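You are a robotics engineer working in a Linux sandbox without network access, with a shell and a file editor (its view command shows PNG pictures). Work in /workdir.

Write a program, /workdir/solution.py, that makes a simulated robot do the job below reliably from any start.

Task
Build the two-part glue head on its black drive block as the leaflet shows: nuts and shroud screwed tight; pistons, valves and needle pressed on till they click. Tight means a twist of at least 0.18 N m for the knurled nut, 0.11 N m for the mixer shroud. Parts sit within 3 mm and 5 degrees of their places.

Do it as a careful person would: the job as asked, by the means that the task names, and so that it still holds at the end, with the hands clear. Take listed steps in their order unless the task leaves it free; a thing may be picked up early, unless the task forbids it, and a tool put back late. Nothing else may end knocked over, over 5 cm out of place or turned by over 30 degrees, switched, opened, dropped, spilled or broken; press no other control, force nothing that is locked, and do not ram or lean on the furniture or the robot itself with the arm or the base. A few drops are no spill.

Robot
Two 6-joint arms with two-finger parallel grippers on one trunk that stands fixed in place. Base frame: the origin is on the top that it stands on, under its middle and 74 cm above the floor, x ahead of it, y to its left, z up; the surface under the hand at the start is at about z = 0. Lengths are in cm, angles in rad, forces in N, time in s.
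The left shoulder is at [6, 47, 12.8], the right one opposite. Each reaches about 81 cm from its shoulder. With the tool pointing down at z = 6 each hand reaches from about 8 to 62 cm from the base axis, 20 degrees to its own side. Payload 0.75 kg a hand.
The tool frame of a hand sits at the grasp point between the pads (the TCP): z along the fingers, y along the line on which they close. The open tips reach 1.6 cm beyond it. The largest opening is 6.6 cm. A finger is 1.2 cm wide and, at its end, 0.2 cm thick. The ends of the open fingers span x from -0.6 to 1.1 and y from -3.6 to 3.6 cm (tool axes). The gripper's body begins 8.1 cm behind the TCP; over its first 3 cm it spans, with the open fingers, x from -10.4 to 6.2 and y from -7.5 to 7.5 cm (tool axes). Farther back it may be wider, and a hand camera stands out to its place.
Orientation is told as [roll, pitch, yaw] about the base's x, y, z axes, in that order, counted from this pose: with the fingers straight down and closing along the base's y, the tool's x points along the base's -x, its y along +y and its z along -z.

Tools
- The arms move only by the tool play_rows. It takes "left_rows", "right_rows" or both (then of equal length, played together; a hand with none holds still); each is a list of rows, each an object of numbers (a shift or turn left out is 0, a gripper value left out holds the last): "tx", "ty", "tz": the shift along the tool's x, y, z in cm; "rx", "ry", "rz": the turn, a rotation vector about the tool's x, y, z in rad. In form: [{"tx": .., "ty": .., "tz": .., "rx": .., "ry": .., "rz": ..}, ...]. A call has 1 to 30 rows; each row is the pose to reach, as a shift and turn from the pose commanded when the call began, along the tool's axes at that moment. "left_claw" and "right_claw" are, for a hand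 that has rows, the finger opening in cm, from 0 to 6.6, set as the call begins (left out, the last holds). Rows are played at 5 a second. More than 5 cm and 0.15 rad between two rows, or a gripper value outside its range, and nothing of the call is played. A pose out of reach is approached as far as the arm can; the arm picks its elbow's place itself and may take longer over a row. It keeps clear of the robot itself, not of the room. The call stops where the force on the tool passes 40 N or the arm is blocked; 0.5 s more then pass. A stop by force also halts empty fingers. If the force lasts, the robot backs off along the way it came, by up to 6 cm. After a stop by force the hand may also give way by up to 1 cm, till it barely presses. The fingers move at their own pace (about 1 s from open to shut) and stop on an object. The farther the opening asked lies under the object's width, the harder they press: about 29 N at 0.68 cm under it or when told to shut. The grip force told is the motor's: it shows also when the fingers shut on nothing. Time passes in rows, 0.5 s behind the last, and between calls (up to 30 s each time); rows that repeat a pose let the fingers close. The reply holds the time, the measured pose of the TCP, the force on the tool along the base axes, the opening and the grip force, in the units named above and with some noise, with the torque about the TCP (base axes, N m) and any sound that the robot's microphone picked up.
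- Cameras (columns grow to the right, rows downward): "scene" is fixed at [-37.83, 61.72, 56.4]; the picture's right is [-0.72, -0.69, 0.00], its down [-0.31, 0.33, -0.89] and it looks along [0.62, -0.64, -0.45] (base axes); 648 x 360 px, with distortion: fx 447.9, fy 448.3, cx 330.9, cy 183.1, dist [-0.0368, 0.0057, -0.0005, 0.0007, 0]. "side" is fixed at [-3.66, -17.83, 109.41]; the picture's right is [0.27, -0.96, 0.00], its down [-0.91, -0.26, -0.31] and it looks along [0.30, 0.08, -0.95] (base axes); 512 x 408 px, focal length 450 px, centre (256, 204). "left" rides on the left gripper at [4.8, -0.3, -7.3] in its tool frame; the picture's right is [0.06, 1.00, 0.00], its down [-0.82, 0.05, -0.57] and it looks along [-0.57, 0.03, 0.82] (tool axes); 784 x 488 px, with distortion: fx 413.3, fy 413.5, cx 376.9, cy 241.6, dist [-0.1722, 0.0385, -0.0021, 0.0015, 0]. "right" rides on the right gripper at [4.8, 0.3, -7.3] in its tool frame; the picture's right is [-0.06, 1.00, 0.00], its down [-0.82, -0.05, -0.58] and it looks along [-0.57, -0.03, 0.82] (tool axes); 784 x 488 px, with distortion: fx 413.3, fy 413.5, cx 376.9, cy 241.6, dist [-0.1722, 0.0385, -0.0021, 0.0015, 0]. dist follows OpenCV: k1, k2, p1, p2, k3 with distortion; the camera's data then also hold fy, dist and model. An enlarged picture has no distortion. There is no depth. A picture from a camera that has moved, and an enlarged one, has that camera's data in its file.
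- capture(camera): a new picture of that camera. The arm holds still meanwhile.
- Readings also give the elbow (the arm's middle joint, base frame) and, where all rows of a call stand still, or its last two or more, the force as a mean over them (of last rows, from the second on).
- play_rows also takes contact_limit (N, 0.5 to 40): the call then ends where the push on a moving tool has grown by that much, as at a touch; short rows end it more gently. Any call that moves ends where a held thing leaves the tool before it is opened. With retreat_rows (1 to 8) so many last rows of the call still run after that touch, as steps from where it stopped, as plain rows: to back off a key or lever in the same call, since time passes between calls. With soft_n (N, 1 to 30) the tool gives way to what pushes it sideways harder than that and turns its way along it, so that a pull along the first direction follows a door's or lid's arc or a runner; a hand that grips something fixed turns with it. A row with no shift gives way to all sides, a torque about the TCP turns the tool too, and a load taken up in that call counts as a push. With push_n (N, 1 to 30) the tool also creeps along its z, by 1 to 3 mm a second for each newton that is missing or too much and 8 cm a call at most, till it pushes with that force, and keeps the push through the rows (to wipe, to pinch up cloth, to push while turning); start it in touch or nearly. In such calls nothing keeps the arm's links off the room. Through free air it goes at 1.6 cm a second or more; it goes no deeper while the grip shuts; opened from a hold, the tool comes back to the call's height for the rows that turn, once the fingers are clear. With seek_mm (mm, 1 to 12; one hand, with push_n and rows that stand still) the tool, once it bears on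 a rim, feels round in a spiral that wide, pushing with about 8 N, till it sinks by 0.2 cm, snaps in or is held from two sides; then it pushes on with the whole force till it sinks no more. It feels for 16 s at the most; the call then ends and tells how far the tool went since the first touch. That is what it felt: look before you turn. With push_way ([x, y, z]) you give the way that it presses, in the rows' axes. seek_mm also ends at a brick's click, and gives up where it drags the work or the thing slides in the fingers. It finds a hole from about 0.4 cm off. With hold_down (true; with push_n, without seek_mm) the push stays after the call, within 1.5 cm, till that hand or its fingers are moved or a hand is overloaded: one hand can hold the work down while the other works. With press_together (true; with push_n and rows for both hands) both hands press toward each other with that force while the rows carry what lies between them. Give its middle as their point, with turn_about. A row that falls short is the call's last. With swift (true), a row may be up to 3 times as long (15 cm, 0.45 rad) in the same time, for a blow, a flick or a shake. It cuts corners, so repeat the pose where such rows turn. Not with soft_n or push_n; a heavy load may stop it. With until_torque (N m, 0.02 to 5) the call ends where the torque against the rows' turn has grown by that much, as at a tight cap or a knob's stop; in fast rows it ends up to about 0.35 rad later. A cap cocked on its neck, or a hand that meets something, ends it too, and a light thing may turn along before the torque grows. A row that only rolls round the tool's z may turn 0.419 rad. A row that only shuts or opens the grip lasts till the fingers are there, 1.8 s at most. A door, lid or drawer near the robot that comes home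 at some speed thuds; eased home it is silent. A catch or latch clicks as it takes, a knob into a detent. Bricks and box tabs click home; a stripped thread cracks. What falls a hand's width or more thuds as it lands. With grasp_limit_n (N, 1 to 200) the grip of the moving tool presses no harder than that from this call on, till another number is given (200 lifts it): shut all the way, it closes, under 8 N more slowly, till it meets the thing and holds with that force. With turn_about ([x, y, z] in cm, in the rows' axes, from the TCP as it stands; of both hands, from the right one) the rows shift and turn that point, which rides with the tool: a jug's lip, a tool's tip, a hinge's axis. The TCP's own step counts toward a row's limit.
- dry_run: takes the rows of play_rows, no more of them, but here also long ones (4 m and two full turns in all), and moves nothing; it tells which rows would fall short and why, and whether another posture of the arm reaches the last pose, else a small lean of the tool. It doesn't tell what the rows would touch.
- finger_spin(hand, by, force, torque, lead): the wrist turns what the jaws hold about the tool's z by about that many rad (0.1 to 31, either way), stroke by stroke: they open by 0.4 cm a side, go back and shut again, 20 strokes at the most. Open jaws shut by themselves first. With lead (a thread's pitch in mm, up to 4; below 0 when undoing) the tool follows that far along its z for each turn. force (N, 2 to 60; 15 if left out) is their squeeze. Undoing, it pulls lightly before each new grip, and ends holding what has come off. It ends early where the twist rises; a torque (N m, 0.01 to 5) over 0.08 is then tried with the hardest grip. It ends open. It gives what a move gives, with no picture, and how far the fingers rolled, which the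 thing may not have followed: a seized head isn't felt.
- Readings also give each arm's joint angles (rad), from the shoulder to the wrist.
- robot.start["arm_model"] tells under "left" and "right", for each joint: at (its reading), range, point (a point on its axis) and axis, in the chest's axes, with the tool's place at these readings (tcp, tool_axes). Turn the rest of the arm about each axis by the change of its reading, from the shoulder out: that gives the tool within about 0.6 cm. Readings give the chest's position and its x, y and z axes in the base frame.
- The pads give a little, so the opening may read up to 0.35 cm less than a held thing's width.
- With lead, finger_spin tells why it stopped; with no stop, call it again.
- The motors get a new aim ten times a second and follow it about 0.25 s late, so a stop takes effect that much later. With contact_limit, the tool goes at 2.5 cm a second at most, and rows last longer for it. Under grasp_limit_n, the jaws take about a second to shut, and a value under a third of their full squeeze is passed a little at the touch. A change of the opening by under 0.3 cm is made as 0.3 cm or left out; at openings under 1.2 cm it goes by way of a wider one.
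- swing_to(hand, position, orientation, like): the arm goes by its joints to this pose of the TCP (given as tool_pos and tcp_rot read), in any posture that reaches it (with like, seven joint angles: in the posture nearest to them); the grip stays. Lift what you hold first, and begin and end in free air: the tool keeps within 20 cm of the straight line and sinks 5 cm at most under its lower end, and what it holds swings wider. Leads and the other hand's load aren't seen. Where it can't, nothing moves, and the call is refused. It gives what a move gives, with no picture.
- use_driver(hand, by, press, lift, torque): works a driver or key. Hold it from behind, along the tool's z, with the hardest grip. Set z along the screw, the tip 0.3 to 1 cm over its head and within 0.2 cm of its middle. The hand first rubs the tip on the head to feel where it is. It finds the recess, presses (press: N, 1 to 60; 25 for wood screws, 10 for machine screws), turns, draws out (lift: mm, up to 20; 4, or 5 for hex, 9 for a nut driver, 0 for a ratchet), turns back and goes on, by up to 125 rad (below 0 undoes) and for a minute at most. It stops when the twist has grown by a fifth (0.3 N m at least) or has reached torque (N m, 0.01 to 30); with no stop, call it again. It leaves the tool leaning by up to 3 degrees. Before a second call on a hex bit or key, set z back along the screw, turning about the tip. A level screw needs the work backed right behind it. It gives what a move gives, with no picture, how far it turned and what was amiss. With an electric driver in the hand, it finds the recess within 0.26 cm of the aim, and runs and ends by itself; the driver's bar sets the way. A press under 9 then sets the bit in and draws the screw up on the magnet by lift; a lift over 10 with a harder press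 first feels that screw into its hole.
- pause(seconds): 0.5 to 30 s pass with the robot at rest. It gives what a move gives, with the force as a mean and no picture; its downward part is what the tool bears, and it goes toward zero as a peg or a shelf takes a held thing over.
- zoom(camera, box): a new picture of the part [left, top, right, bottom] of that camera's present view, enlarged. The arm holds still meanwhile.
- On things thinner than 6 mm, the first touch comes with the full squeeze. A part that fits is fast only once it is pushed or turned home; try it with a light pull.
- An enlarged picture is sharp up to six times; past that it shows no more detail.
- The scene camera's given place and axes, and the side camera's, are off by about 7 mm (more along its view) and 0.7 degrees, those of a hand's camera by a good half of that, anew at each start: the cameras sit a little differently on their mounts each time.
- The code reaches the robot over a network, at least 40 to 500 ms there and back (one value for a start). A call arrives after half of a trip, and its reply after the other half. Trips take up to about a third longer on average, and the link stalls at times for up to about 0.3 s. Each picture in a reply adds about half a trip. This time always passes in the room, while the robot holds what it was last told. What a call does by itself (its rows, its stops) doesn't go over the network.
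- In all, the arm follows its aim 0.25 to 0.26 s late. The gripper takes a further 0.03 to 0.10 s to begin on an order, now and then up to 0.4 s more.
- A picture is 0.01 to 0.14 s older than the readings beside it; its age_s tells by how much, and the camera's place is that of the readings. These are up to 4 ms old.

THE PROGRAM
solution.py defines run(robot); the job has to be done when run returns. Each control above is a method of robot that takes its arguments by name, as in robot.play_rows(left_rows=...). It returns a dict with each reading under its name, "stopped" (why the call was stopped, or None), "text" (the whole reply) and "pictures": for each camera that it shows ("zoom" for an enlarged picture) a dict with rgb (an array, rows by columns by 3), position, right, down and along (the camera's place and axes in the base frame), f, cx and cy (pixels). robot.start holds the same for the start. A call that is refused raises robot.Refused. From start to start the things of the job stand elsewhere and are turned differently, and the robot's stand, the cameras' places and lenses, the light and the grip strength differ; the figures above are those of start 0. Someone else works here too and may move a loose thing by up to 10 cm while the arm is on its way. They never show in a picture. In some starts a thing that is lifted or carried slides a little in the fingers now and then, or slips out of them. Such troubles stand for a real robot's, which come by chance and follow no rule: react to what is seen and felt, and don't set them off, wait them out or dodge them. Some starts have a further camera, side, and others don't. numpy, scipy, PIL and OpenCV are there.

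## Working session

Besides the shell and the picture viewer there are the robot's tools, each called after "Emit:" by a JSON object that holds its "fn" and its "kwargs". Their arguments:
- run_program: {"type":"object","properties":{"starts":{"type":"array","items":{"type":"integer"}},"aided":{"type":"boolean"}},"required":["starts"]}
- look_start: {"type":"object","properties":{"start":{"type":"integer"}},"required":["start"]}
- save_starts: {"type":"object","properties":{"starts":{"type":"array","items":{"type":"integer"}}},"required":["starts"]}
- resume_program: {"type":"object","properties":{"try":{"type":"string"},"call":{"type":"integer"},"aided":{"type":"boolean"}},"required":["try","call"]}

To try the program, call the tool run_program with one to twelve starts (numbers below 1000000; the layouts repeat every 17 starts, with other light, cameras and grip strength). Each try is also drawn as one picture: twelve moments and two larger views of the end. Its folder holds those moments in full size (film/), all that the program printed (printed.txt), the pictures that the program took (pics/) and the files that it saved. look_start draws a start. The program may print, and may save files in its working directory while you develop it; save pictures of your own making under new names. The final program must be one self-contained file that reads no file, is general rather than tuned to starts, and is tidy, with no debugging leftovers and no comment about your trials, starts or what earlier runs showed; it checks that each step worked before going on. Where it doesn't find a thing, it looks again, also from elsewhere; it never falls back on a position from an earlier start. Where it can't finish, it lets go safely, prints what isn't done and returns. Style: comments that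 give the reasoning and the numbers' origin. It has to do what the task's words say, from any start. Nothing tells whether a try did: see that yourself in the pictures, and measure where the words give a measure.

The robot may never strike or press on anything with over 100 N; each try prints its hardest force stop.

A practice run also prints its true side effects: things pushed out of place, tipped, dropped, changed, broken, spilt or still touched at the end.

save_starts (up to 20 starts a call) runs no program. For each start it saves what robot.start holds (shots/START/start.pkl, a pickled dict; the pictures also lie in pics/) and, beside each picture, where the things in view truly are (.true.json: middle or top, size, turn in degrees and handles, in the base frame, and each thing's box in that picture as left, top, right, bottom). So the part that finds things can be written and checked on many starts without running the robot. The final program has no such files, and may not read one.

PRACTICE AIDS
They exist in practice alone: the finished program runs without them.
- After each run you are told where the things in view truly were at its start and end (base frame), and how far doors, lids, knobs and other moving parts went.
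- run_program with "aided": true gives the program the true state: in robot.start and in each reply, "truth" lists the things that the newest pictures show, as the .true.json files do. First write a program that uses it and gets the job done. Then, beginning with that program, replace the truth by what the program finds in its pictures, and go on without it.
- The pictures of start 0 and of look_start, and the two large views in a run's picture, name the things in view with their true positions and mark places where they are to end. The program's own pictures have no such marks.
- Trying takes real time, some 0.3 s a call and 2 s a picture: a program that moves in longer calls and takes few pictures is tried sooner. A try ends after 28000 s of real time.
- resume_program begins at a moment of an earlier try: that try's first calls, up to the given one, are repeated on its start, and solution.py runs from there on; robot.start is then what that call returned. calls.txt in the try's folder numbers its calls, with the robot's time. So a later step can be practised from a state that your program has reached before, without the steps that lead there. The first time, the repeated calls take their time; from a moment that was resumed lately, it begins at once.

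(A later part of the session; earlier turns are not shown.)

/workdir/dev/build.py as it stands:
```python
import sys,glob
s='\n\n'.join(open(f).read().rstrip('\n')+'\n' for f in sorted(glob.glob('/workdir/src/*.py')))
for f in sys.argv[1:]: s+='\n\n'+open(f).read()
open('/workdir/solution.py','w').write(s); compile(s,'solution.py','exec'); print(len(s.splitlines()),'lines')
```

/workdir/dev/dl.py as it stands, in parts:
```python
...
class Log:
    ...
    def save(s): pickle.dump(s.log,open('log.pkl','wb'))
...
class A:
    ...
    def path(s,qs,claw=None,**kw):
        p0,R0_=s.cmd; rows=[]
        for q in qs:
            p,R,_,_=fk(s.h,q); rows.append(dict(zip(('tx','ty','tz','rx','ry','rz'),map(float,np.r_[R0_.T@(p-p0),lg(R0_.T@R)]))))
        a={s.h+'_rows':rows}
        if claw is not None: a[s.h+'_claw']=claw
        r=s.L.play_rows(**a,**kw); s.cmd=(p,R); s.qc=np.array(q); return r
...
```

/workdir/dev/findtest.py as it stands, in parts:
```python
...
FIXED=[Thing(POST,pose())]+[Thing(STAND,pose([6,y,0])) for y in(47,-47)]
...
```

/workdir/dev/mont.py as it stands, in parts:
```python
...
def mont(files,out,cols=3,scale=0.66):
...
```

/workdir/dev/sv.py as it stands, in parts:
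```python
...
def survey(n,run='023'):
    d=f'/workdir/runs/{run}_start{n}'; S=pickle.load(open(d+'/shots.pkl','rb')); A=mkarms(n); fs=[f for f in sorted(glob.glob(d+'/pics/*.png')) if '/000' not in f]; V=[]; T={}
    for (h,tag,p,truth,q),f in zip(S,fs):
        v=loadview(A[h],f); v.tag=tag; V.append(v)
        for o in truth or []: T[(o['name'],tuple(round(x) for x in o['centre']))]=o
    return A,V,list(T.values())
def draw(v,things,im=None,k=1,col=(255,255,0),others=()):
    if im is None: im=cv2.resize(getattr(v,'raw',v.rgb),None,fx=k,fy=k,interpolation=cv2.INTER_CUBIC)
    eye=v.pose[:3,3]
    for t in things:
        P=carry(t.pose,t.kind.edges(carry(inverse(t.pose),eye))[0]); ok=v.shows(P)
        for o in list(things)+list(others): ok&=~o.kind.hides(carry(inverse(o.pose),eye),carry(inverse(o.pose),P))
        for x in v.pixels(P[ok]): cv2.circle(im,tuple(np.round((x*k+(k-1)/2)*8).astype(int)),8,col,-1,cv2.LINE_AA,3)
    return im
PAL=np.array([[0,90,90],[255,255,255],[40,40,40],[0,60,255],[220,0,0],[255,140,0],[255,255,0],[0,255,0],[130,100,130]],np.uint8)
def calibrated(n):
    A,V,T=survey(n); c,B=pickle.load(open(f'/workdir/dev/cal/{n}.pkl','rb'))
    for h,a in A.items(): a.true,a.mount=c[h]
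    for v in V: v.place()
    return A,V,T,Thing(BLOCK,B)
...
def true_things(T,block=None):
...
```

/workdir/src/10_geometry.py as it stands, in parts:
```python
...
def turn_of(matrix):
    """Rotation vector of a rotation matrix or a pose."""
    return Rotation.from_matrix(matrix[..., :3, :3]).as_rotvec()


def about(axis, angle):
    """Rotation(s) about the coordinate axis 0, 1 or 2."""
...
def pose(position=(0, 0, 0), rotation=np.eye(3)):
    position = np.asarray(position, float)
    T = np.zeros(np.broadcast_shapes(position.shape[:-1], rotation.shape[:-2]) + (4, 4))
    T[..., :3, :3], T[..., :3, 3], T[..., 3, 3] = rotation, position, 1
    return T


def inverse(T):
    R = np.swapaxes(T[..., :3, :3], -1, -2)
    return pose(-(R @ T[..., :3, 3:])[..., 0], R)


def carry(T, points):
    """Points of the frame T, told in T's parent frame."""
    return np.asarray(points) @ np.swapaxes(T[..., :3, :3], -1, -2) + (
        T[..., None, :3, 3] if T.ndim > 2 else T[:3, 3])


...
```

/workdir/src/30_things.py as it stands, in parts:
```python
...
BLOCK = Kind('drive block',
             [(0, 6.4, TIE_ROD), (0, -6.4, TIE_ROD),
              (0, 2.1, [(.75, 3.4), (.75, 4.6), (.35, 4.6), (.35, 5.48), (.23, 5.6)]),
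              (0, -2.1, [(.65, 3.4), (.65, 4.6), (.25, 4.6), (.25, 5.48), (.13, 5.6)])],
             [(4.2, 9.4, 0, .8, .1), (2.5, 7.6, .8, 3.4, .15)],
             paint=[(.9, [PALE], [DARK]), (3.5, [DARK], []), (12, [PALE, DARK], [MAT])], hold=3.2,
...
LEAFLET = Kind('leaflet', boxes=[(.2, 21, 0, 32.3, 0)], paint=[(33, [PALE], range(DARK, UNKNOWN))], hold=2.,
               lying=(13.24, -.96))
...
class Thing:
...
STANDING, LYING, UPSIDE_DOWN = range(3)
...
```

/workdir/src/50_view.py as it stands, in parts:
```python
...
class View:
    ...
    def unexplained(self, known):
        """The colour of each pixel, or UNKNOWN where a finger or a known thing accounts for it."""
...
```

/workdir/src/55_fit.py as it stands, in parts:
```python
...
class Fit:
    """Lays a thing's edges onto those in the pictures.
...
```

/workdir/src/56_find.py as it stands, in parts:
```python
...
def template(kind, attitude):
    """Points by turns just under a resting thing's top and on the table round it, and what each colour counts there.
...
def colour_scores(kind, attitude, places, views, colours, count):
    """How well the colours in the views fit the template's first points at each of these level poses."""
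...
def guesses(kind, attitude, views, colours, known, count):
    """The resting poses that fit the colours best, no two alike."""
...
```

```bash
cd /workdir && cat exp/e7.py exp/e5.py exp/common.py; cat dev/dl.py | head -60; cat dev/mock.py
```

```text
import sys,os,pickle,json; sys.path.insert(0,'/workdir/dev')
def run(robot):
    n=int(os.getcwd().split('start')[-1]) if 'start' in os.getcwd() else 1
    b=pickle.load(open('/workdir/dev/blocks.pkl','rb'))[n%17]
    A=[Arm(robot,h) for h in('left','right')]; out=[]
    room=Room([Thing(Kind('a',boxes=[(28,60,0,13)]),pose([28,0,0])),Thing(Kind('b',boxes=[(15,60,0,23)]),pose([55,0,0]))])
    def shot(a,q,tag):
        a.follow(room.route(a,q,OPEN),4.2); r=robot.capture(camera=a.side)
        if 'pictures' in r and r['pictures']:
            p=r['pictures'][a.side]; out.append((a.side,tag,{k:v for k,v in p.items() if k!='rgb'},r.get('truth'),a.q))
    for a in A:
        g=-a.chain.mirror
        for t in [(40,34),(24,34),(8,34),(8,11),(24,11),(40,11)]:
            Q=viewpoints(a,room,np.array([t[0],g*t[1],0]),(34,40),.5); C=a.tool(Q)@a.mount
            shot(a,Q[np.argmin(np.linalg.norm((Q-a.q)*JOINT_LEVERS,axis=1)/30+6*(1+C[:,2,2]))],'survey')
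        Q=viewpoints(a,room,np.array([22,0,3]),(38,44),.4); shot(a,Q[np.argmin(np.linalg.norm((Q-a.q)*JOINT_LEVERS,axis=1))],'first')
        Q=viewpoints(a,room,np.array([b[0],b[1],4]),(20,28),.9); pick=[a.q]; W=np.array([3,2,2,1,1,.6])
        for k in range(6): pick.append(Q[np.argmax(np.linalg.norm((Q[:,None]-np.array(pick))*W,axis=2).min(1))])
        pick=pick[1:]
        while pick:
            shot(a,pick.pop(np.argmin([np.abs(q-a.q).max() for q in pick])),'cal')
        a.follow(room.route(a,a.solve(pose([30,42*g,28],TOOL_DOWN)),OPEN),4.2)
    pickle.dump(out,open('shots.pkl','wb')); print(len(out))
def tw(a): return 'tq %.3f lag %.3f'%(a.torque@a.tool()[:3,2],(gap(a.aim,a.aim_for(a.q))[3:]@a.tool()[:3,2])*10.4)
def screw(a,things,p,z,lean,top):
    w=p.kind.width; g=a.chain.mirror; T=pose(p.pose[:3,3]+Z*z,about(1,lean)@TOOL_DOWN)@pose([0,0,-1.]); q=a.solve(T); q[5]=-2.75*g; T=a.tool(q)
    travel(a,things,shifted(T,Z*(p.kind.height-z+2.5)),w+1); a.creep(T,.06); show(a,'at',T)
    for j in range(12):
        ok=a.roll(5.5,0,5,until_torque=.07,grasp_limit_n=14); o=seen(a,p.kind.name,p.middle)
        print(len(a.robot.log)-1,'fwd',tw(a),'q6 %.2f'%a.q[5],a.tool()[:3,3]-T[:3,3],a.opening,o['centre'][2],o['yaw'],o['tilt'],extra(a.reply)[:150],flush=True)
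        if not ok: break
        a.roll(-2.75-g*a.q[5],w+1,3)
    a.relax(); show(a,'relaxed',T); a.roll(-1.5-g*a.q[5],w+1,3,grasp_limit_n=200); a.roll(.1); print('free',tw(a),a.tool()[:3,3]-T[:3,3]); a.grip(0,4)
    for j in range(8):
        a.roll(.06); o=seen(a,p.kind.name,p.middle); print(' ',tw(a),'q6 %.3f'%a.q[5],a.tool()[:3,3]-T[:3,3],o['yaw'],extra(a.reply),flush=True)
        if abs(a.torque@a.tool()[:3,2])>top: break
    a.op=w+1; a.rise=p.kind.height-z+2.5; leave(a,p)
def run(robot):
    L,A=mkarms(robot); fixed,todo=world1(); things=fixed+[t[0] for t in todo]
    for p,seat,_ in todo[:6]: p.pose=seat
    try:
        for p,seat,entry in todo[6:]:
            a,G=fetch(A,things,p,seat,entry); k=p.kind
            if k is NUT:
                enter(a,shifted(G,Z*.6),.6); leave(a,p); screw(a,things,p,1.7,.15,.3)
            elif k is VALVE:
                a.creep(shifted(G,Z*1.1),.04,a.pin); show(a,'entry',G); a.robot.capture(camera=a.side); a.follow(a.line(shifted(G,Z*.4),.38),.4,free=False); show(a,'down',G); push(a,G,(4,8,12,16,20,26)); leave(a,p)
            elif k is MIXER: enter(a,G,entry); push(a,G,(4,8,14)); leave(a,p)
            elif k is SHROUD: enter(a,shifted(G,Z*.8),entry-.8); push(a,G,(3,)); leave(a,p); screw(a,things,p,3.7,0,.2)
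            else: enter(a,shifted(G,Z*.3),entry-.3); a.robot.capture(camera=a.side); push(a,G,(4,8,12,16,20)); leave(a,p)
        park(a,things)
    except Exception: traceback.print_exc(file=sys.stdout)
    finally: L.save()
import sys,time,traceback; sys.path.insert(0,'/workdir/dev')
from dl import Log
np.set_printoptions(precision=2,suppress=True,linewidth=200)
OFF={'left':[.0265,-.0087,.0104,-.0388,-.0507,-.0236],'right':[.0039,.0025,.0067,-.0021,-.0178,.0143]}
B=np.array([24.5,7,0])
def down(p,yaw,lean=0): return pose(p,about(2,yaw)@about(1,lean)@TOOL_DOWN)
def extra(r):
    return ' | '.join(l for l in r['text'].split('\n') if 'joints allow' not in l and not any(l.startswith(k) for k in ('left_','right_','chest','clock','truth')))[:400]
def show(a,t,goal=None):
    T=a.tool(); print(len(a.robot.log)-1,t,T[:3,3] if goal is None else T[:3,3]-goal[:3,3],'F',a.force,'op',a.opening,extra(a.reply),flush=True)
def seen(a,name,near):
    if type(a.robot.r).__name__=="Mock": return dict(centre=near,tilt=0,yaw=0)
    t=[o for o in a.robot.capture(camera=a.side)['truth'] if o['name']==name]; t.sort(key=lambda o:np.linalg.norm(np.array(o['centre'])-near))
    if not t or np.linalg.norm(np.array(t[0]['centre'])-near)>4:
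        t=[o for o in a.robot.capture(camera='scene')['truth'] if o['name']==name]; t.sort(key=lambda o:np.linalg.norm(np.array(o['centre'])-near))
    return t[0] if t else dict(centre=near,tilt=-1,yaw=0)
def mkarms(robot):
    L=Log(robot); A=[Arm(L,h) for h in OFF]
    for a in A: a.offsets=np.array(OFF[a.side])
    return L,A
def lie(o,ax): return pose(o,aligning(Z,ax))
def world1():
    fixed=[Thing(BLOCK,pose(B)),Thing(POST,pose()),Thing(PEG_BOARD,pose([35,-14.5,0])),Thing(LEAFLET,pose([54.3,7.5,0],about(2,-.07))@pose([-9.65,0,0],about(1,LEAFLET_SLOPE)),1.)]
    S=[(LARGE_PISTON,pose([37.3,3.2,0]),2.1,4.6,1),(SMALL_PISTON,pose([21.5,-24.3,0]),-2.1,4.6,1),(RESIN_BARREL,pose([24.3,27.1,0]),2.1,3.4,3),(HARDENER_BARREL,pose([27.6,-9.9,0]),-2.1,3.4,3),
       (MANIFOLD,pose([36.1,24.6,0],about(2,np.radians(-29))),0,7.9,3.2),(NUT,pose([13.5,18.4,0]),6.4,10.4,1.2),(NUT,pose([13.3,-29,0]),-6.4,10.4,1.2),
       (VALVE,lie([9.35,3.38,.67],[-.23,-.97,.04]),2.9,9.4,1),(VALVE,lie([38.32,-29.16,.71],[-.57,.82,.01]),-2.9,9.4,1),(MIXER,pose([16.4,.7,0]),0,12.96,.94),
       (SHROUD,lie([23.91,-15.11,1.61],[-.76,.64,-.09]),0,12.13,7.6),(NEEDLE,lie([37.97,8.98,.6],[1,0,0]),0,18.8,.9)]
    return fixed,[(Thing(k,T),pose(B+[0,y,z]),e) for k,T,y,z,e in S]
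def travel(a,things,T,opening,load=None):
    if not a.follow(Room(things).route(a,a.solve(T),max(opening,a.opening) if load is None else a.opening,load),claw=opening if load is None else None): raise Trouble('stopped '+extra(a.reply))
def park(a,things):
    T=down([30,-42*a.chain.mirror,28],0)
    if np.linalg.norm(a.tool()[:3,3]-T[:3,3])>8: travel(a,things,T,a.claw)
def widest(a,room,T,w):
    o=np.minimum(w+np.array([.7,1.2,2.]),OPEN); c=room.clearance(a,np.tile(a.solve(T),(3,1)),o); return o[np.argmax(np.minimum(c,(o-w)/2)+1e-3*o)]
def fetch(A,things,p,seat,entry):
    """returns arm, tool pose at the seat"""
    rest=[t for t in things if t is not p]; room=Room(rest); k=p.kind
    while 1:
        c=Carry(A,room,k,p.pose,seat,entry+1.3); a=c.arm; park(A[a is A[0]],things); T=c.start@c.grasp.pose; op=widest(a,room,T,c.grasp.width)
        travel(a,things,shifted(T,Z*c.lift),op); a.robot.capture(camera=a.side); a.creep(T,.1); a.grip(0,5); show(a,'gripped %s %s lean %.0f'%(k.name,a.side,np.degrees(np.arccos(-c.grasp.pose[2,2]))),T)
        a.slide(shifted(T,Z*c.lift),2); b=k.balls(); load=np.c_[carry(inverse(c.grasp.pose),b[:,:3]),b[:,3]]; G=c.goal@c.grasp.pose; h=entry+1.3 if c.to_seat else 2
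        travel(a,rest,shifted(G,Z*h),0,load); C=carry(c.goal,Z*k.height/2); o=seen(a,k.name,C+Z*h); fix=C-carry(G@inverse(a.tool()),np.array(o['centre'])); print('  fix',fix,'tilt',o['tilt'],'yaw',o['yaw'])
        G=shifted(G,fix); a.op=widest(a,room,G,c.grasp.width); a.rise=c.rise; a.pin=carry(inverse(c.grasp.pose),Z*k.hold); p.pose=c.goal
        if c.to_seat: return a,G
        a.creep(G,.1); leave(a,p); o=a.last; p.pose=shifted(p.pose,(np.array(o['centre'])-p.middle)*[1,1,0])
def enter(a,G,depth,off=0*X):
    n=len(a.robot.log); a.creep(shifted(G,Z*(depth+.1)+off),.04,a.pin); show(a,'entry(%d)'%(len(a.robot.log)-n),G)
    a.follow(a.line(shifted(G,off),.38),.4,free=False); show(a,'down',G)
def push(a,G,forces):
    for F in forces:
        a.press(F,G,a.pin); show(a,F,G)
        if 'heard' in a.reply['text']: break
def leave(a,p):
    a.relax(); a.grip(a.op,3); a.slide(shifted(a.tool(),Z*a.rise),2); o=a.last=seen(a,p.kind.name,p.middle); print('  end',p.kind.name,np.array(o['centre'])-p.middle,o['tilt'],o['yaw'],flush=True)
"""development helpers (not part of the final program)"""
import numpy as np, pickle, time
from scipy.spatial.transform import Rotation as Rot
R0=np.diag([-1.,1,-1])
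def rpy2R(r): return Rot.from_euler('xyz',r).as_matrix()@R0
def R2rpy(R): return Rot.from_matrix(R@R0).as_euler('xyz')
def rv(v): return Rot.from_rotvec(v).as_matrix()
def lg(R): return Rot.from_matrix(R).as_rotvec()
class Log:
    def __init__(s,robot):
        s.r=robot; s.log=[('start',{},s.strip(robot.start))]; s.last=dict(robot.start); s.Refused=robot.Refused; s.start=robot.start
    def strip(s,r):
        r=dict(r)
        r['pictures']={k:{a:b for a,b in v.items() if a!='rgb'} for k,v in r.get('pictures',{}).items()}
        return r
    def __getattr__(s,n):
        def f(**k):
            t=time.time()
            r=getattr(s.r,n)(**k)
            d=s.strip(r); d['wall']=time.time()-t
            s.log.append((n,k,d))
            s.last.update({a:b for a,b in r.items() if a not in('pictures',)})
            return r
        return f
    def save(s): pickle.dump(s.log,open('log.pkl','wb'))
    def pose(s,h): return np.array(s.last[h+'_tool_pos']), rpy2R(s.last[h+'_tcp_rot'])
def lookat(target,yaw,tilt,dist,roll=0):
    """tool pose whose camera axis passes through target"""
    R=rv([0,0,yaw])@rv([0,tilt,0])@rv([roll,0,0])@R0
    cam=np.array([4.8,0,-7.3]); al=np.array([-0.57,0,0.82])
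    return np.array(target)-R@(cam+al*dist), R
def go(L,h,p,R,n=None,claw=None,**kw):
    p0,Rm=L.pose(h)
    d=Rm.T@(np.array(p)-p0); w=lg(Rm.T@R)
    if n is None: n=int(max(1,np.ceil(np.linalg.norm(d)/3),np.ceil(np.linalg.norm(w)/0.12)))
    rows=[dict(zip(('tx','ty','tz','rx','ry','rz'),map(float,np.r_[d,w]*(i+1)/n))) for i in range(n)]
    a={h+'_rows':rows}
    if claw is not None: a[h+'_claw']=claw
    return L.play_rows(**a,**kw)
SH={'left':np.array([6,47,12.8]),'right':np.array([6,-47,12.8])}
SG={'left':-1,'right':1}
L1=np.hypot(6,30); A1=np.arctan2(6,30); L2=30.; L3=19.98
LO=np.array([-3.054,-1.815,0.035,-3.054,-1.832,-3.054]); HI=np.array([3.054,1.221,3.106,3.054,2.199,3.054])
def Rx(a): c,s=np.cos(a),np.sin(a); return np.array([[1,0,0],[0,c,-s],[0,s,c]])
def Ry(a): c,s=np.cos(a),np.sin(a); return np.array([[c,0,s],[0,1,0],[-s,0,c]])
def Rz(a): c,s=np.cos(a),np.sin(a); return np.array([[c,-s,0],[s,c,0],[0,0,1]])
def q6(q7): q=np.array(q7); return q[[0,1,3,4,5,6]]
def fk(h,q):
    g=SG[h]
    R=Rz(g*q[0])@Ry(q[1]); e=SH[h]+R@[6,0,30]
    R=R@Ry(q[2]); w=e+R@[0,0,L2]
    R=R@Rz(g*q[3])@Ry(q[4])@Rz(g*q[5])
    return w+R@[0,0,L3],R,e,w
def ik(h,p,R):
    g=SG[h]; w=np.array(p)-R[:,2]*L3-SH[h]
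    a=np.arctan2(w[1],w[0]); r=np.hypot(w[0],w[1]); d=np.hypot(r,w[2])
    if d>L1+L2-0.05: return []
    up=np.arctan2(r,w[2])-np.arccos((L1**2+d*d-L2**2)/(2*L1*d))
    el=np.pi-np.arccos((L1**2+L2**2-d*d)/(2*L1*L2))
    q1=up-A1; q2=el+A1
"""kinematic stand-in for the robot, to catch plain errors offline"""
import sys,pickle,numpy as np
sys.path[:0]=['/workdir/dev','/workdir']; sys.dont_write_bytecode=True
from dl import *
import solution as S
class Mock:
    class Refused(Exception): pass
    def __init__(s,n):
        s.start=pickle.load(open(f'/workdir/shots/{n}/start.pkl','rb')); s.q={h:q6(s.start[h+'_joint angles']) for h in SH}; s.op={h:6.6 for h in SH}; s.t=0; s.n=0; s.trace=[]
        s.A={h:S.Arm(s,h) for h in SH}; s.cmd={h:s.A[h].aim for h in SH}
    def rep(s):
        s.n+=1; r=dict(clock=s.t,stopped=None,text='',pictures={},truth=[])
        for h in SH:
            p,R,_,_=fk(h,s.q[h]); r.update({h+'_tool_pos':p,h+'_tcp_rot':R2rpy(R),h+'_joint angles':np.insert(s.q[h],2,0),h+'_opening':s.op[h],h+'_grip_force':0,h+'_contact_force':[0,0,0],h+'_torque':[0,0,0]})
        return r
    def play_rows(s,**k):
        for h in SH:
            if h+'_rows' not in k: continue
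            rows=k[h+'_rows']; assert 1<=len(rows)<=30; p0,R0_=s.cmd[h][:3,3],s.cmd[h][:3,:3]; pp,Rp=p0,R0_
            for r in rows:
                v=np.array([r.get(x,0) for x in ('tx','ty','tz','rx','ry','rz')]); p=p0+R0_@v[:3]; R=R0_@rv(v[3:])
                assert np.linalg.norm(p-pp)<=5 and np.linalg.norm(lg(Rp.T@R))<=(.15 if abs(lg(Rp.T@R)[:2]).max()>1e-6 else .419),(p-pp,lg(Rp.T@R)); pp,Rp=p,R
                c=ik(h,p,R); assert c,(h,p); q=min(c,key=lambda q:abs(q-s.q[h]).sum()); assert -1.14<q[0]<1.345,q; sag,fr=s.A[h].drag(s.q[h]); q=q-sag
                s.q[h]=np.clip(s.q[h],q-fr,q+fr); s.trace.append((h,s.q[h]))
            s.cmd[h]=S.pose(p,R); s.op[h]=k.get(h+'_claw',s.op[h]); s.t+=len(rows)*.2+.9
        return s.rep()
    def __getattr__(s,n): return lambda **k:s.rep()
if __name__=='__main__':
    import os; os.chdir('/tmp'); m=Mock(int(sys.argv[1])); S.Arm.press=lambda *a,**k:True; S.run(m); print('calls',m.n,'t',m.t)
```

View /workdir/start0/pics/000_side.png

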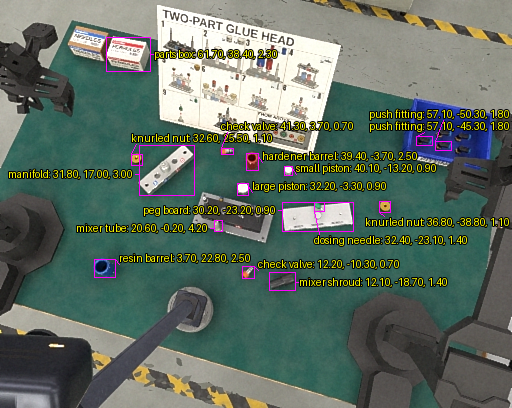

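```bash
cd /workdir/dev && export OMP_NUM_THREADS=1 && python3 build.py && python3 caltest.py 0 1 2 3 4 5 6 7 8 9 10 11
```

```text
1152 lines
0 2.9s  l first q0.70 a211 | 0.61 0.56 0.61 0.60 0.56 0.63 r first q0.71 a196 | 0.64 0.62 0.60 0.62 0.53 0.67 
  block [25.13 -3.17] -0.76 n 22 q 0.61 misfit [1.59 2.99 3.83]
1 3.3s  l first q0.80 a222 | 0.66 0.65 0.67 0.60 0.64 0.68 r first q0.68 a191 | 0.66 0.65 0.65 0.65 0.64 0.66 
  block [25.07  6.94] -0.30 n 20 q 0.66 misfit [1.15 2.44 2.63]
2 3.2s  l first q0.74 a193 | 0.62 0.63 0.70 0.55 0.61 0.63 r first q0.75 a211 | 0.66 0.71 0.68 0.71 0.73 0.69 
  block [19.05  2.13] -0.41 n 22 q 0.64 misfit [0.78 1.52 1.6 ]
3 3.6s  l first q0.72 a209 | 0.63 0.55 0.58 0.59 0.56 0.61 r first q0.67 a183 | 0.61 0.61 0.60 0.55 0.65 0.58 
  block [24.75 -2.96] 0.77 n 23 q 0.60 misfit [0.98 2.44 2.63]
4 3.6s  l first q0.67 a213 | 0.61 0.53 0.57 0.57 0.53 0.56 r first q0.64 a199 | 0.58 0.56 0.54 0.55 0.51 0.59 
  block [23.83 -3.13] -0.05 n 23 q 0.57 misfit [1.27 2.41 2.7 ]
5 3.3s  l first q0.77 a218 | 0.66 0.64 0.62 0.63 0.59 0.65 r first q0.67 a188 | 0.71 0.63 0.64 0.63 0.64 0.65 
  block [24.44  6.54] -1.22 n 20 q 0.65 misfit [1.35 3.21 3.95]
6 3.3s  l first q0.34 a194 | 0.28 0.22 0.22 0.21 0.23 0.24 r first q0.78 a171 | 0.66 0.63 0.70 0.69 0.54 0.65 
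  block [20.19 -8.35] -0.59 n 13 q 0.65 misfit [1.28 2.1  2.9 ]
7 3.2s  l first q0.65 a189 | 0.59 0.57 0.53 0.53 0.56 0.59 r first q0.71 a202 | 0.64 0.66 0.61 0.63 0.64 0.63 
  block [20.27  1.98] -0.30 n 23 q 0.60 misfit [1.29 2.26 2.36]
8 3.2s  l first q0.68 a225 | 0.61 0.58 0.59 0.60 0.56 0.57 r first q0.67 a199 | 0.56 0.58 0.56 0.58 0.48 0.63 
  block [24.24 -2.86] -0.06 n 22 q 0.59 misfit [1.24 1.96 3.4 ]
9 3.6s  l first q0.71 a185 | 0.63 0.59 0.59 0.65 0.58 0.71 r first q0.69 a220 | 0.59 0.61 0.59 0.61 0.56 0.61 
  block [19.54  1.89] 0.11 n 20 q 0.61 misfit [1.05 1.63 1.77]
10 2.6s  l first q0.15 a164 | 0.09 0.10 0.10 0.13 0.09 0.06 r first q0.61 a177 | 0.31 0.35 0.33 0.28 0.56 0.57 
  block [26.44  6.62] -0.75 n 9 q 0.56 misfit [0.93 1.85 3.72]
11 3.2s  l first q0.70 a191 | 0.60 0.51 0.61 0.59 0.53 0.60 r first q0.74 a210 | 0.60 0.59 0.67 0.63 0.69 0.67 
  block [19.18 -3.12] 0.17 n 22 q 0.60 misfit [0.94 1.63 2.83]
```

```bash
cd /workdir/dev && export OMP_NUM_THREADS=1 && cat mont.py && cat > /tmp/t1.py <<'E'
import sys; sys.path.insert(0,'/workdir/dev')
from sv import *
ims=[]
for n in 6,10:
    A,V,T=survey(n); a=A['left']; v=[v for v in V if v.arm is a and v.tag=='first'][0]
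    G=guesses(BLOCK,STANDING,[v],[v.unexplained([])],[],6)
    for g in G: print(n,g[:3,3],np.degrees(turn_of(g)[2]))
    G=[g for g in G if g[0,0]>0]
    F=[Fit(Thing(BLOCK,g),[v],pose(carry(g,Z*2),v.pose[:3,:3]),[.4,.4,1.5,.05,.05,.05],starts=32) for g in G]
    for f in F: print(f.quality,f.amount,f.motion)
    f=max(F,key=lambda f:f.quality*f.amount**.5)
    ims+=[draw(v,[Thing(BLOCK,f.pose)]),PAL[v.unexplained([])]]
Image.fromarray(np.vstack([np.hstack(ims[:2]),np.hstack(ims[2:])])).save('/tmp/a.png')
E
python3 /tmp/t1.py
```

```text
import sys
from PIL import Image, ImageDraw
def mont(files,out,cols=3,scale=0.66):
    ims=[Image.open(f).convert('RGB') if isinstance(f,str) else Image.fromarray(f) for f in files]
    w,h=int(max(i.size[0] for i in ims)*scale),int(max(i.size[1] for i in ims)*scale)
    W=Image.new('RGB',(w*cols,h*((len(ims)+cols-1)//cols)))
    for i,(im,f) in enumerate(zip(ims,files)):
        im=im.resize((int(im.size[0]*scale),int(im.size[1]*scale)),Image.LANCZOS)
        ImageDraw.Draw(im).text((3,3),f.split('/')[-1] if isinstance(f,str) else str(i),fill=(255,255,0))
        W.paste(im,((i%cols)*w,(i//cols)*h))
    W.save(out)
if __name__=='__main__':
    mont(sys.argv[3:],'/workdir/pics/m.png',int(sys.argv[1]),float(sys.argv[2]))
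6 [17.23 -9.46  0.  ] -174.99999995889044
6 [29.78 21.93  0.  ] -15.000000018336834
6 [16.53 -7.36  0.  ] 0.0
6 [16.53 -6.67  0.  ] 174.99999995889044
6 [13.74 -4.57  0.  ] -79.9999986217424
6 [ 16.53 -13.64   0.  ] 0.0
0.28766019034733464 163.17479759968973 [ 0.33  0.46  0.75 -0.03 -0.    0.03]
0.2664410298000776 198.6572532416488 [-0.34  0.18  1.33 -0.02  0.04 -0.08]
0.16013741297033848 242.85442697560075 [ 0.14  0.15 -3.95  0.02  0.    0.05]
0.3129623378039193 191.74526054686692 [-0.09  0.98  1.29 -0.04 -0.04 -0.06]
10 [ 29.78 -15.73   0.  ] -40.000001578198194
10 [-1.61 -0.39  0.  ] -114.99999861013215
10 [-2.3  -0.39  0.  ] -144.99999943075417
10 [-1.61 -0.39  0.  ] 49.999999015099874
10 [-2.3  -0.39  0.  ] 164.99999998166317
10 [-2.3  -2.48  0.  ] 180.0
0.15004303210394598 162.83919138374267 [-0.46  0.69 -1.34  0.03  0.02 -0.01]
0.12574930441536478 187.75792667408842 [-0.13 -0.31  0.52  0.01  0.01 -0.02]
```

View /tmp/a.png

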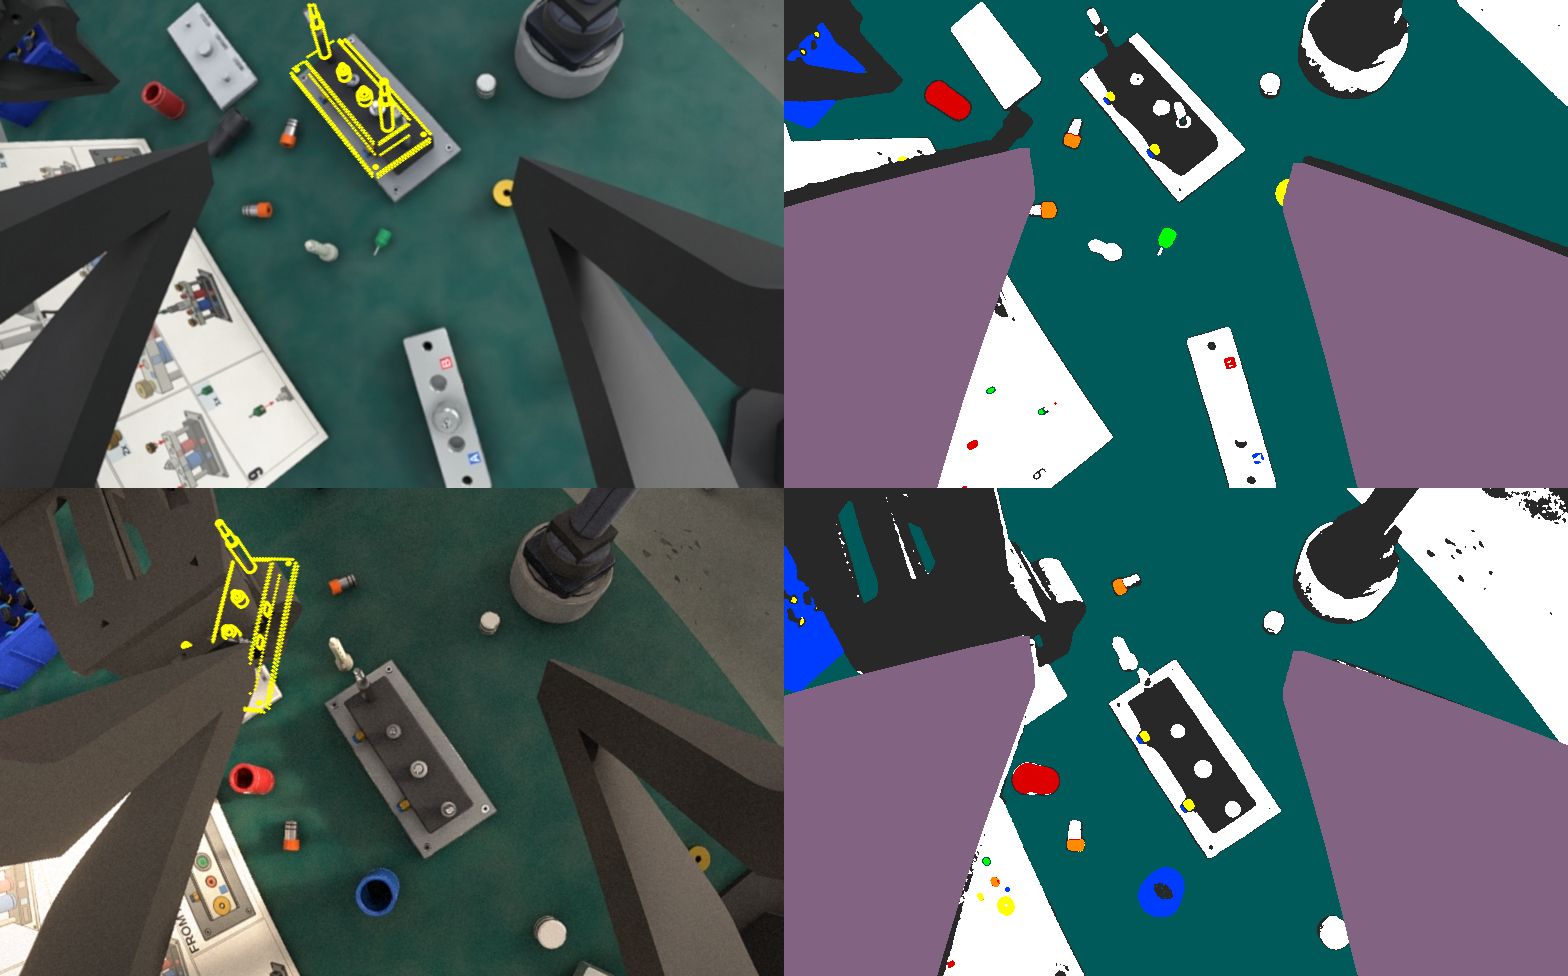

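```bash
cd /workdir/dev && export OMP_NUM_THREADS=1 && cat > /tmp/t2.py <<'E'
import sys; sys.path.insert(0,'/workdir/dev')
from sv import *
for n in 6,10:
    A,V,T=survey(n); a=A['left']; v=[v for v in V if v.arm is a and v.tag=='first'][0]; c=[v.unexplained([])]
    step=.7; cells=np.mgrid[8:32:step,-15:15:step,:1].reshape(3,-1).T
    P=pose(cells[:,None],about(2,np.radians([-5,0,5]))).reshape(-1,4,4).astype(np.float32)
    s=colour_scores(BLOCK,0,P,[v],c,64); i=s.argmax(); print(P[i,:3,3],turn_of(P[i].astype(float)),s[i],[colour_scores(BLOCK,0,P[[i]],[v],c,k) for k in(8,16,24)])
    print(template(BLOCK,0)[1][:24].T)
E
python3 /tmp/t2.py
```

```text
[16.4 -6.6  0. ] [0. 0. 0.] 0.17578125 [array([0.25]), array([0.23]), array([0.22])]
[[  0.24   4.46   0.06   4.47  -3.99  -5.07   3.42  -4.97   4.03   4.99  -4.08   5.1   -0.54  -5.06   1.46  -4.93  -3.81  -0.32   3.67  -0.23  -3.7   -4.87   0.28   4.85]
 [ -6.37  10.23   6.61 -10.01  -8.75   8.46   9.17  -9.82  -6.86   3.17   6.78  -3.44  -5.19  -4.09   4.94   3.22  -2.97  10.13  -2.31 -10.12   2.41  -0.26  -9.17   6.42]
 [  9.61   0.     9.73   0.     0.34   0.     0.54   0.     0.24   0.     0.54   0.     3.02   0.     3.19   0.     0.24   0.     0.59   0.     0.26  -0.     0.42   0.  ]]
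[22.7  6.7  0. ] [0. 0. 0.] 0.33203125 [array([0.5]), array([0.5]), array([0.4])]
[[  0.24   4.46   0.06   4.47  -3.99  -5.07   3.42  -4.97   4.03   4.99  -4.08   5.1   -0.54  -5.06   1.46  -4.93  -3.81  -0.32   3.67  -0.23  -3.7   -4.87   0.28   4.85]
 [ -6.37  10.23   6.61 -10.01  -8.75   8.46   9.17  -9.82  -6.86   3.17   6.78  -3.44  -5.19  -4.09   4.94   3.22  -2.97  10.13  -2.31 -10.12   2.41  -0.26  -9.17   6.42]
 [  9.61   0.     9.73   0.     0.34   0.     0.54   0.     0.24   0.     0.54   0.     3.02   0.     3.19   0.     0.24   0.     0.59   0.     0.26  -0.     0.42   0.  ]]
```

```bash
cd /workdir/dev && export OMP_NUM_THREADS=1 && cat > /tmp/t3.py <<'E'
import sys; sys.path.insert(0,'/workdir/dev')
from findtest import *
ims=[]
for n in 2,5,11:
    A,V,T,block=calibrated(n); V=[v for v in V if v.tag!='cal']; known=FIXED+[block]; c=[v.unexplained(known) for v in V]
    t=[t for t in true_things(T,block) if t.kind is LEAFLET][0]; rest,pts,cnt=template(LEAFLET,LYING)
    P=(t.pose@inverse(rest)); print(P[:3,3],turn_of(P),[colour_scores(LEAFLET,LYING,P[None],V,c,k) for k in(8,24,64)])
    for g in guesses(LEAFLET,LYING,V,c,known,4):
        P=g@inverse(rest); print('   ',P[:3,3],turn_of(P),[colour_scores(LEAFLET,LYING,P[None],V,c,k) for k in(8,24,64)])
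    for i in (0,5,7,12): ims.append(draw(V[i],[t],PAL[c[i]].copy(),col=(255,0,255)))
mont(ims,'/tmp/a.png',4,.5)
E
python3 /tmp/t3.py
```

```text
[40.56 10.76 -0.  ] [ 0.    0.   -0.13] [array([0.26]), array([0.29]), array([0.34])]
    [49.45  8.4  -0.  ] [ 0.   -0.    2.71] [array([0.45]), array([0.5]), array([0.37])]
    [51.04  9.99 -0.  ] [ 0.   -0.    2.97] [array([0.43]), array([0.46]), array([0.37])]
    [51.04 16.35 -0.  ] [ 0.   -0.    3.05] [array([0.18]), array([0.39]), array([0.37])]
    [51.04 14.76 -0.  ] [-0.    0.    2.79] [array([0.33]), array([0.46]), array([0.36])]
[48.1  -0.05 -0.  ] [-0.   -0.    0.01] [array([0.4]), array([0.3]), array([0.37])]
    [51.04  0.45 -0.  ] [ 0.   -0.    2.97] [array([0.36]), array([0.46]), array([0.38])]
    [49.45  0.45 -0.  ] [ 0.   -0.    3.14] [array([0.2]), array([0.39]), array([0.34])]
    [51.04  5.22 -0.  ] [ 0.   -0.    2.88] [array([0.19]), array([0.38]), array([0.34])]
    [51.04  0.45 -0.  ] [-0.   -0.   -2.97] [array([0.21]), array([0.39]), array([0.33])]
[41.88 -8.82 -0.  ] [-0.    0.   -0.01] [array([0.3]), array([0.27]), array([0.36])]
    [ 51.04 -10.67  -0.  ] [ 0.   -0.    2.71] [array([0.5]), array([0.46]), array([0.4])]
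    [51.04 -9.08 -0.  ] [ 0.   -0.    2.97] [array([0.44]), array([0.45]), array([0.38])]
    [51.04 -1.13 -0.  ] [ 0.   -0.    2.09] [array([0.28]), array([0.35]), array([0.35])]
    [47.87 -7.49 -0.  ] [-0.   -0.    2.44] [array([0.28]), array([0.45]), array([0.35])]
```

View /tmp/a.png

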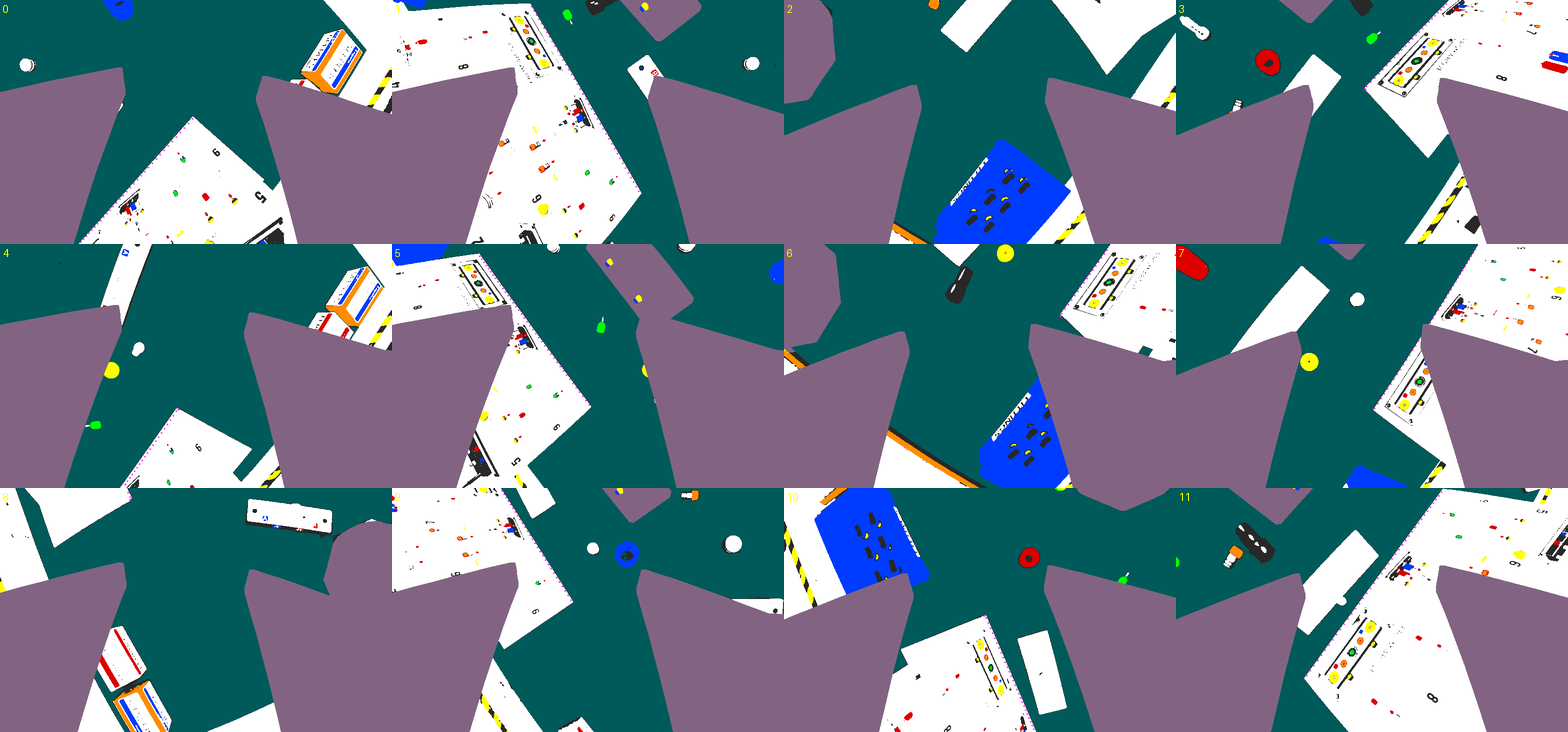

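```bash
cd /workdir && cut -c1-190 runs/021_start1/printed.txt | sed -n '1,200p' | grep -v "^  fix" | awk 'NR<=36 || /shroud|needle|mixer/ || NR>=95' | head -110; grep -h gripped runs/018_start1/printed.txt | cut -c1-150
```

```text
7 gripped knurled nut right lean 0 [-0.01 -0.05 -0.02] F [0.8 0.8 3.5] op 2.47 
15 entry(5) [-0.04  0.08  0.81] F [ -5.  -12.3  -3.5] op 2.44 
16 down [-0.    0.1   0.12] F [ 7.7 19.9  2.5] op 2.44 
  end knurled nut [0.   0.   0.67] 0 -9.0
24 at [-0.    0.01  0.15] F [0.9 0.  3.8] op 3.54 
26 fwd tq -0.036 lag 0.084 q6 2.74 [ 0.08  0.02 -0.21] 2.51 12.0 43.0 0 
29 fwd tq -0.022 lag 0.147 q6 2.74 [ 0.1  -0.09 -0.37] 2.52 11.9 103.0 0 
32 fwd tq -0.069 lag 0.147 q6 2.75 [ 0.1  -0.05 -0.47] 2.51 11.8 162.0 0 
35 fwd tq -0.046 lag 0.065 q6 2.76 [ 0.11 -0.06 -0.54] 2.5 11.7 -138.0 0 
38 fwd tq -0.053 lag 0.101 q6 2.75 [ 0.1  -0.01 -0.6 ] 2.51 11.6 -77.0 0 
41 fwd tq -0.032 lag 0.111 q6 2.75 [ 0.11 -0.02 -0.51] 2.53 11.6 -18.0 0 
44 fwd tq -0.084 lag 0.118 q6 2.75 [ 0.11 -0.   -0.58] 2.53 11.5 42.0 0 
47 fwd tq 0.037 lag 0.043 q6 -1.16 [-0.03  0.16 -0.59] 2.54 11.5 -32.0 0 stopped in row 10 (right hand): the torque grew by the amount asked; the commanded pose is now the measured one
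48 relaxed [-0.02  0.16 -0.59] F [-0.9 -1.8 -9.3] op 2.53 
free tq 0.003 lag 0.201 [-0.02  0.38  0.05]
  tq -0.221 lag 0.452 q6 -1.374 [-0.15  0.22  0.08] -33.0 
  tq -0.189 lag 0.370 q6 -1.306 [-0.14  0.24  0.09] -33.0 
  tq -0.160 lag 0.379 q6 -1.246 [-0.16  0.28  0.1 ] -33.0 
  tq -0.215 lag 0.413 q6 -1.188 [-0.2   0.34  0.09] -34.0 
  tq -0.260 lag 0.478 q6 -1.134 [-0.2   0.38  0.1 ] -35.0 
  tq -0.289 lag 0.504 q6 -1.077 [-0.16  0.42  0.11] -38.0 
  tq -0.366 lag 0.580 q6 -1.024 [-0.15  0.44  0.11] -40.0 
  end knurled nut [0.   0.   0.07] 0 -41.0
78 gripped check valve left lean 140 [-0.03  0.04 -0.01] F [-0.8  1.3  3.8] op 1.37 
  end check valve [0.3  0.   0.07] 88 -32.0
96 gripped check valve left lean 35 [-0.08 -0.01  0.09] F [-1.7  0.6  3.1] op 1.37 
106 entry [0.08 0.   1.02] F [ 3.6 -1.5  2.1] op 1.37 
108 down [ 0.02 -0.    0.74] F [-0.3  0.8  6.5] op 1.37 
109 4 [0.02 0.04 0.69] F [ 1.4 -3.   2.2] op 1.37 
110 8 [0.03 0.11 0.67] F [ 3.4 -5.2  9.4] op 1.37 
111 12 [0.09 0.25 0.39] F [ 3.9 -5.8 11.9] op 1.38 
112 16 [0.1  0.42 0.36] F [ 2.3 -4.6 14.7] op 1.38 
113 20 [0.1  0.6  0.14] F [ 5.9 -8.2 19.3] op 1.38 
114 26 [0.12 0.6  0.14] F [  3.2 -10.7  23.7] op 1.38 
  end check valve [0.  0.2 0.5] 8 146.0
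125 gripped check valve right lean 35 [-0.01 -0.1  -0.07] F [-0.1  0.5  2. ] op 1.37 
150 gripped mixer tube left lean 0 [-0.09  0.07  0.  ] F [ 0.2 -3.8  4.5] op 0.9 
  end mixer tube [0.   0.   0.09] 0 15.0
173 gripped mixer shroud left lean 68 [-0.01 -0.02  0.12] F [ 0.8 -3.1  3.6] op 2.08 
  end mixer shroud [0.   0.   0.57] 0 46.0
  end mixer shroud [0.   0.   0.07] 0 55.0
224 gripped dosing needle left lean 68 [0.1  0.38 0.15] F [-6.1  5.8 13.3] op 1.13 
  end dosing needle [0.   0.1  0.15] 0 -25.0
6 gripped large piston left lean 0 [ 0.01 -0.01 -0.04] F [ 1.7 -1.6  5. ] op 2.58 
28 gripped small piston right lean 0 [0.04 0.02 0.1 ] F [0.5 1.  5.1] op 1.81 
49 gripped resin barrel left lean 0 [-0.   -0.    0.13] F [0.1 1.2 6.7] op 3.49 
69 gripped hardener barrel right lean 0 [-0.07 -0.1  -0.06] F [-1.5 -3.5  2.5] op 2.62 
91 gripped manifold left lean 0 [ 0.09 -0.06  0.08] F [0.2 1.1 6.1] op 3.96 
112 gripped knurled nut left lean 0 [ 0.09 -0.05  0.05] F [-0.4  1.8  2.9] op 2.5 
```

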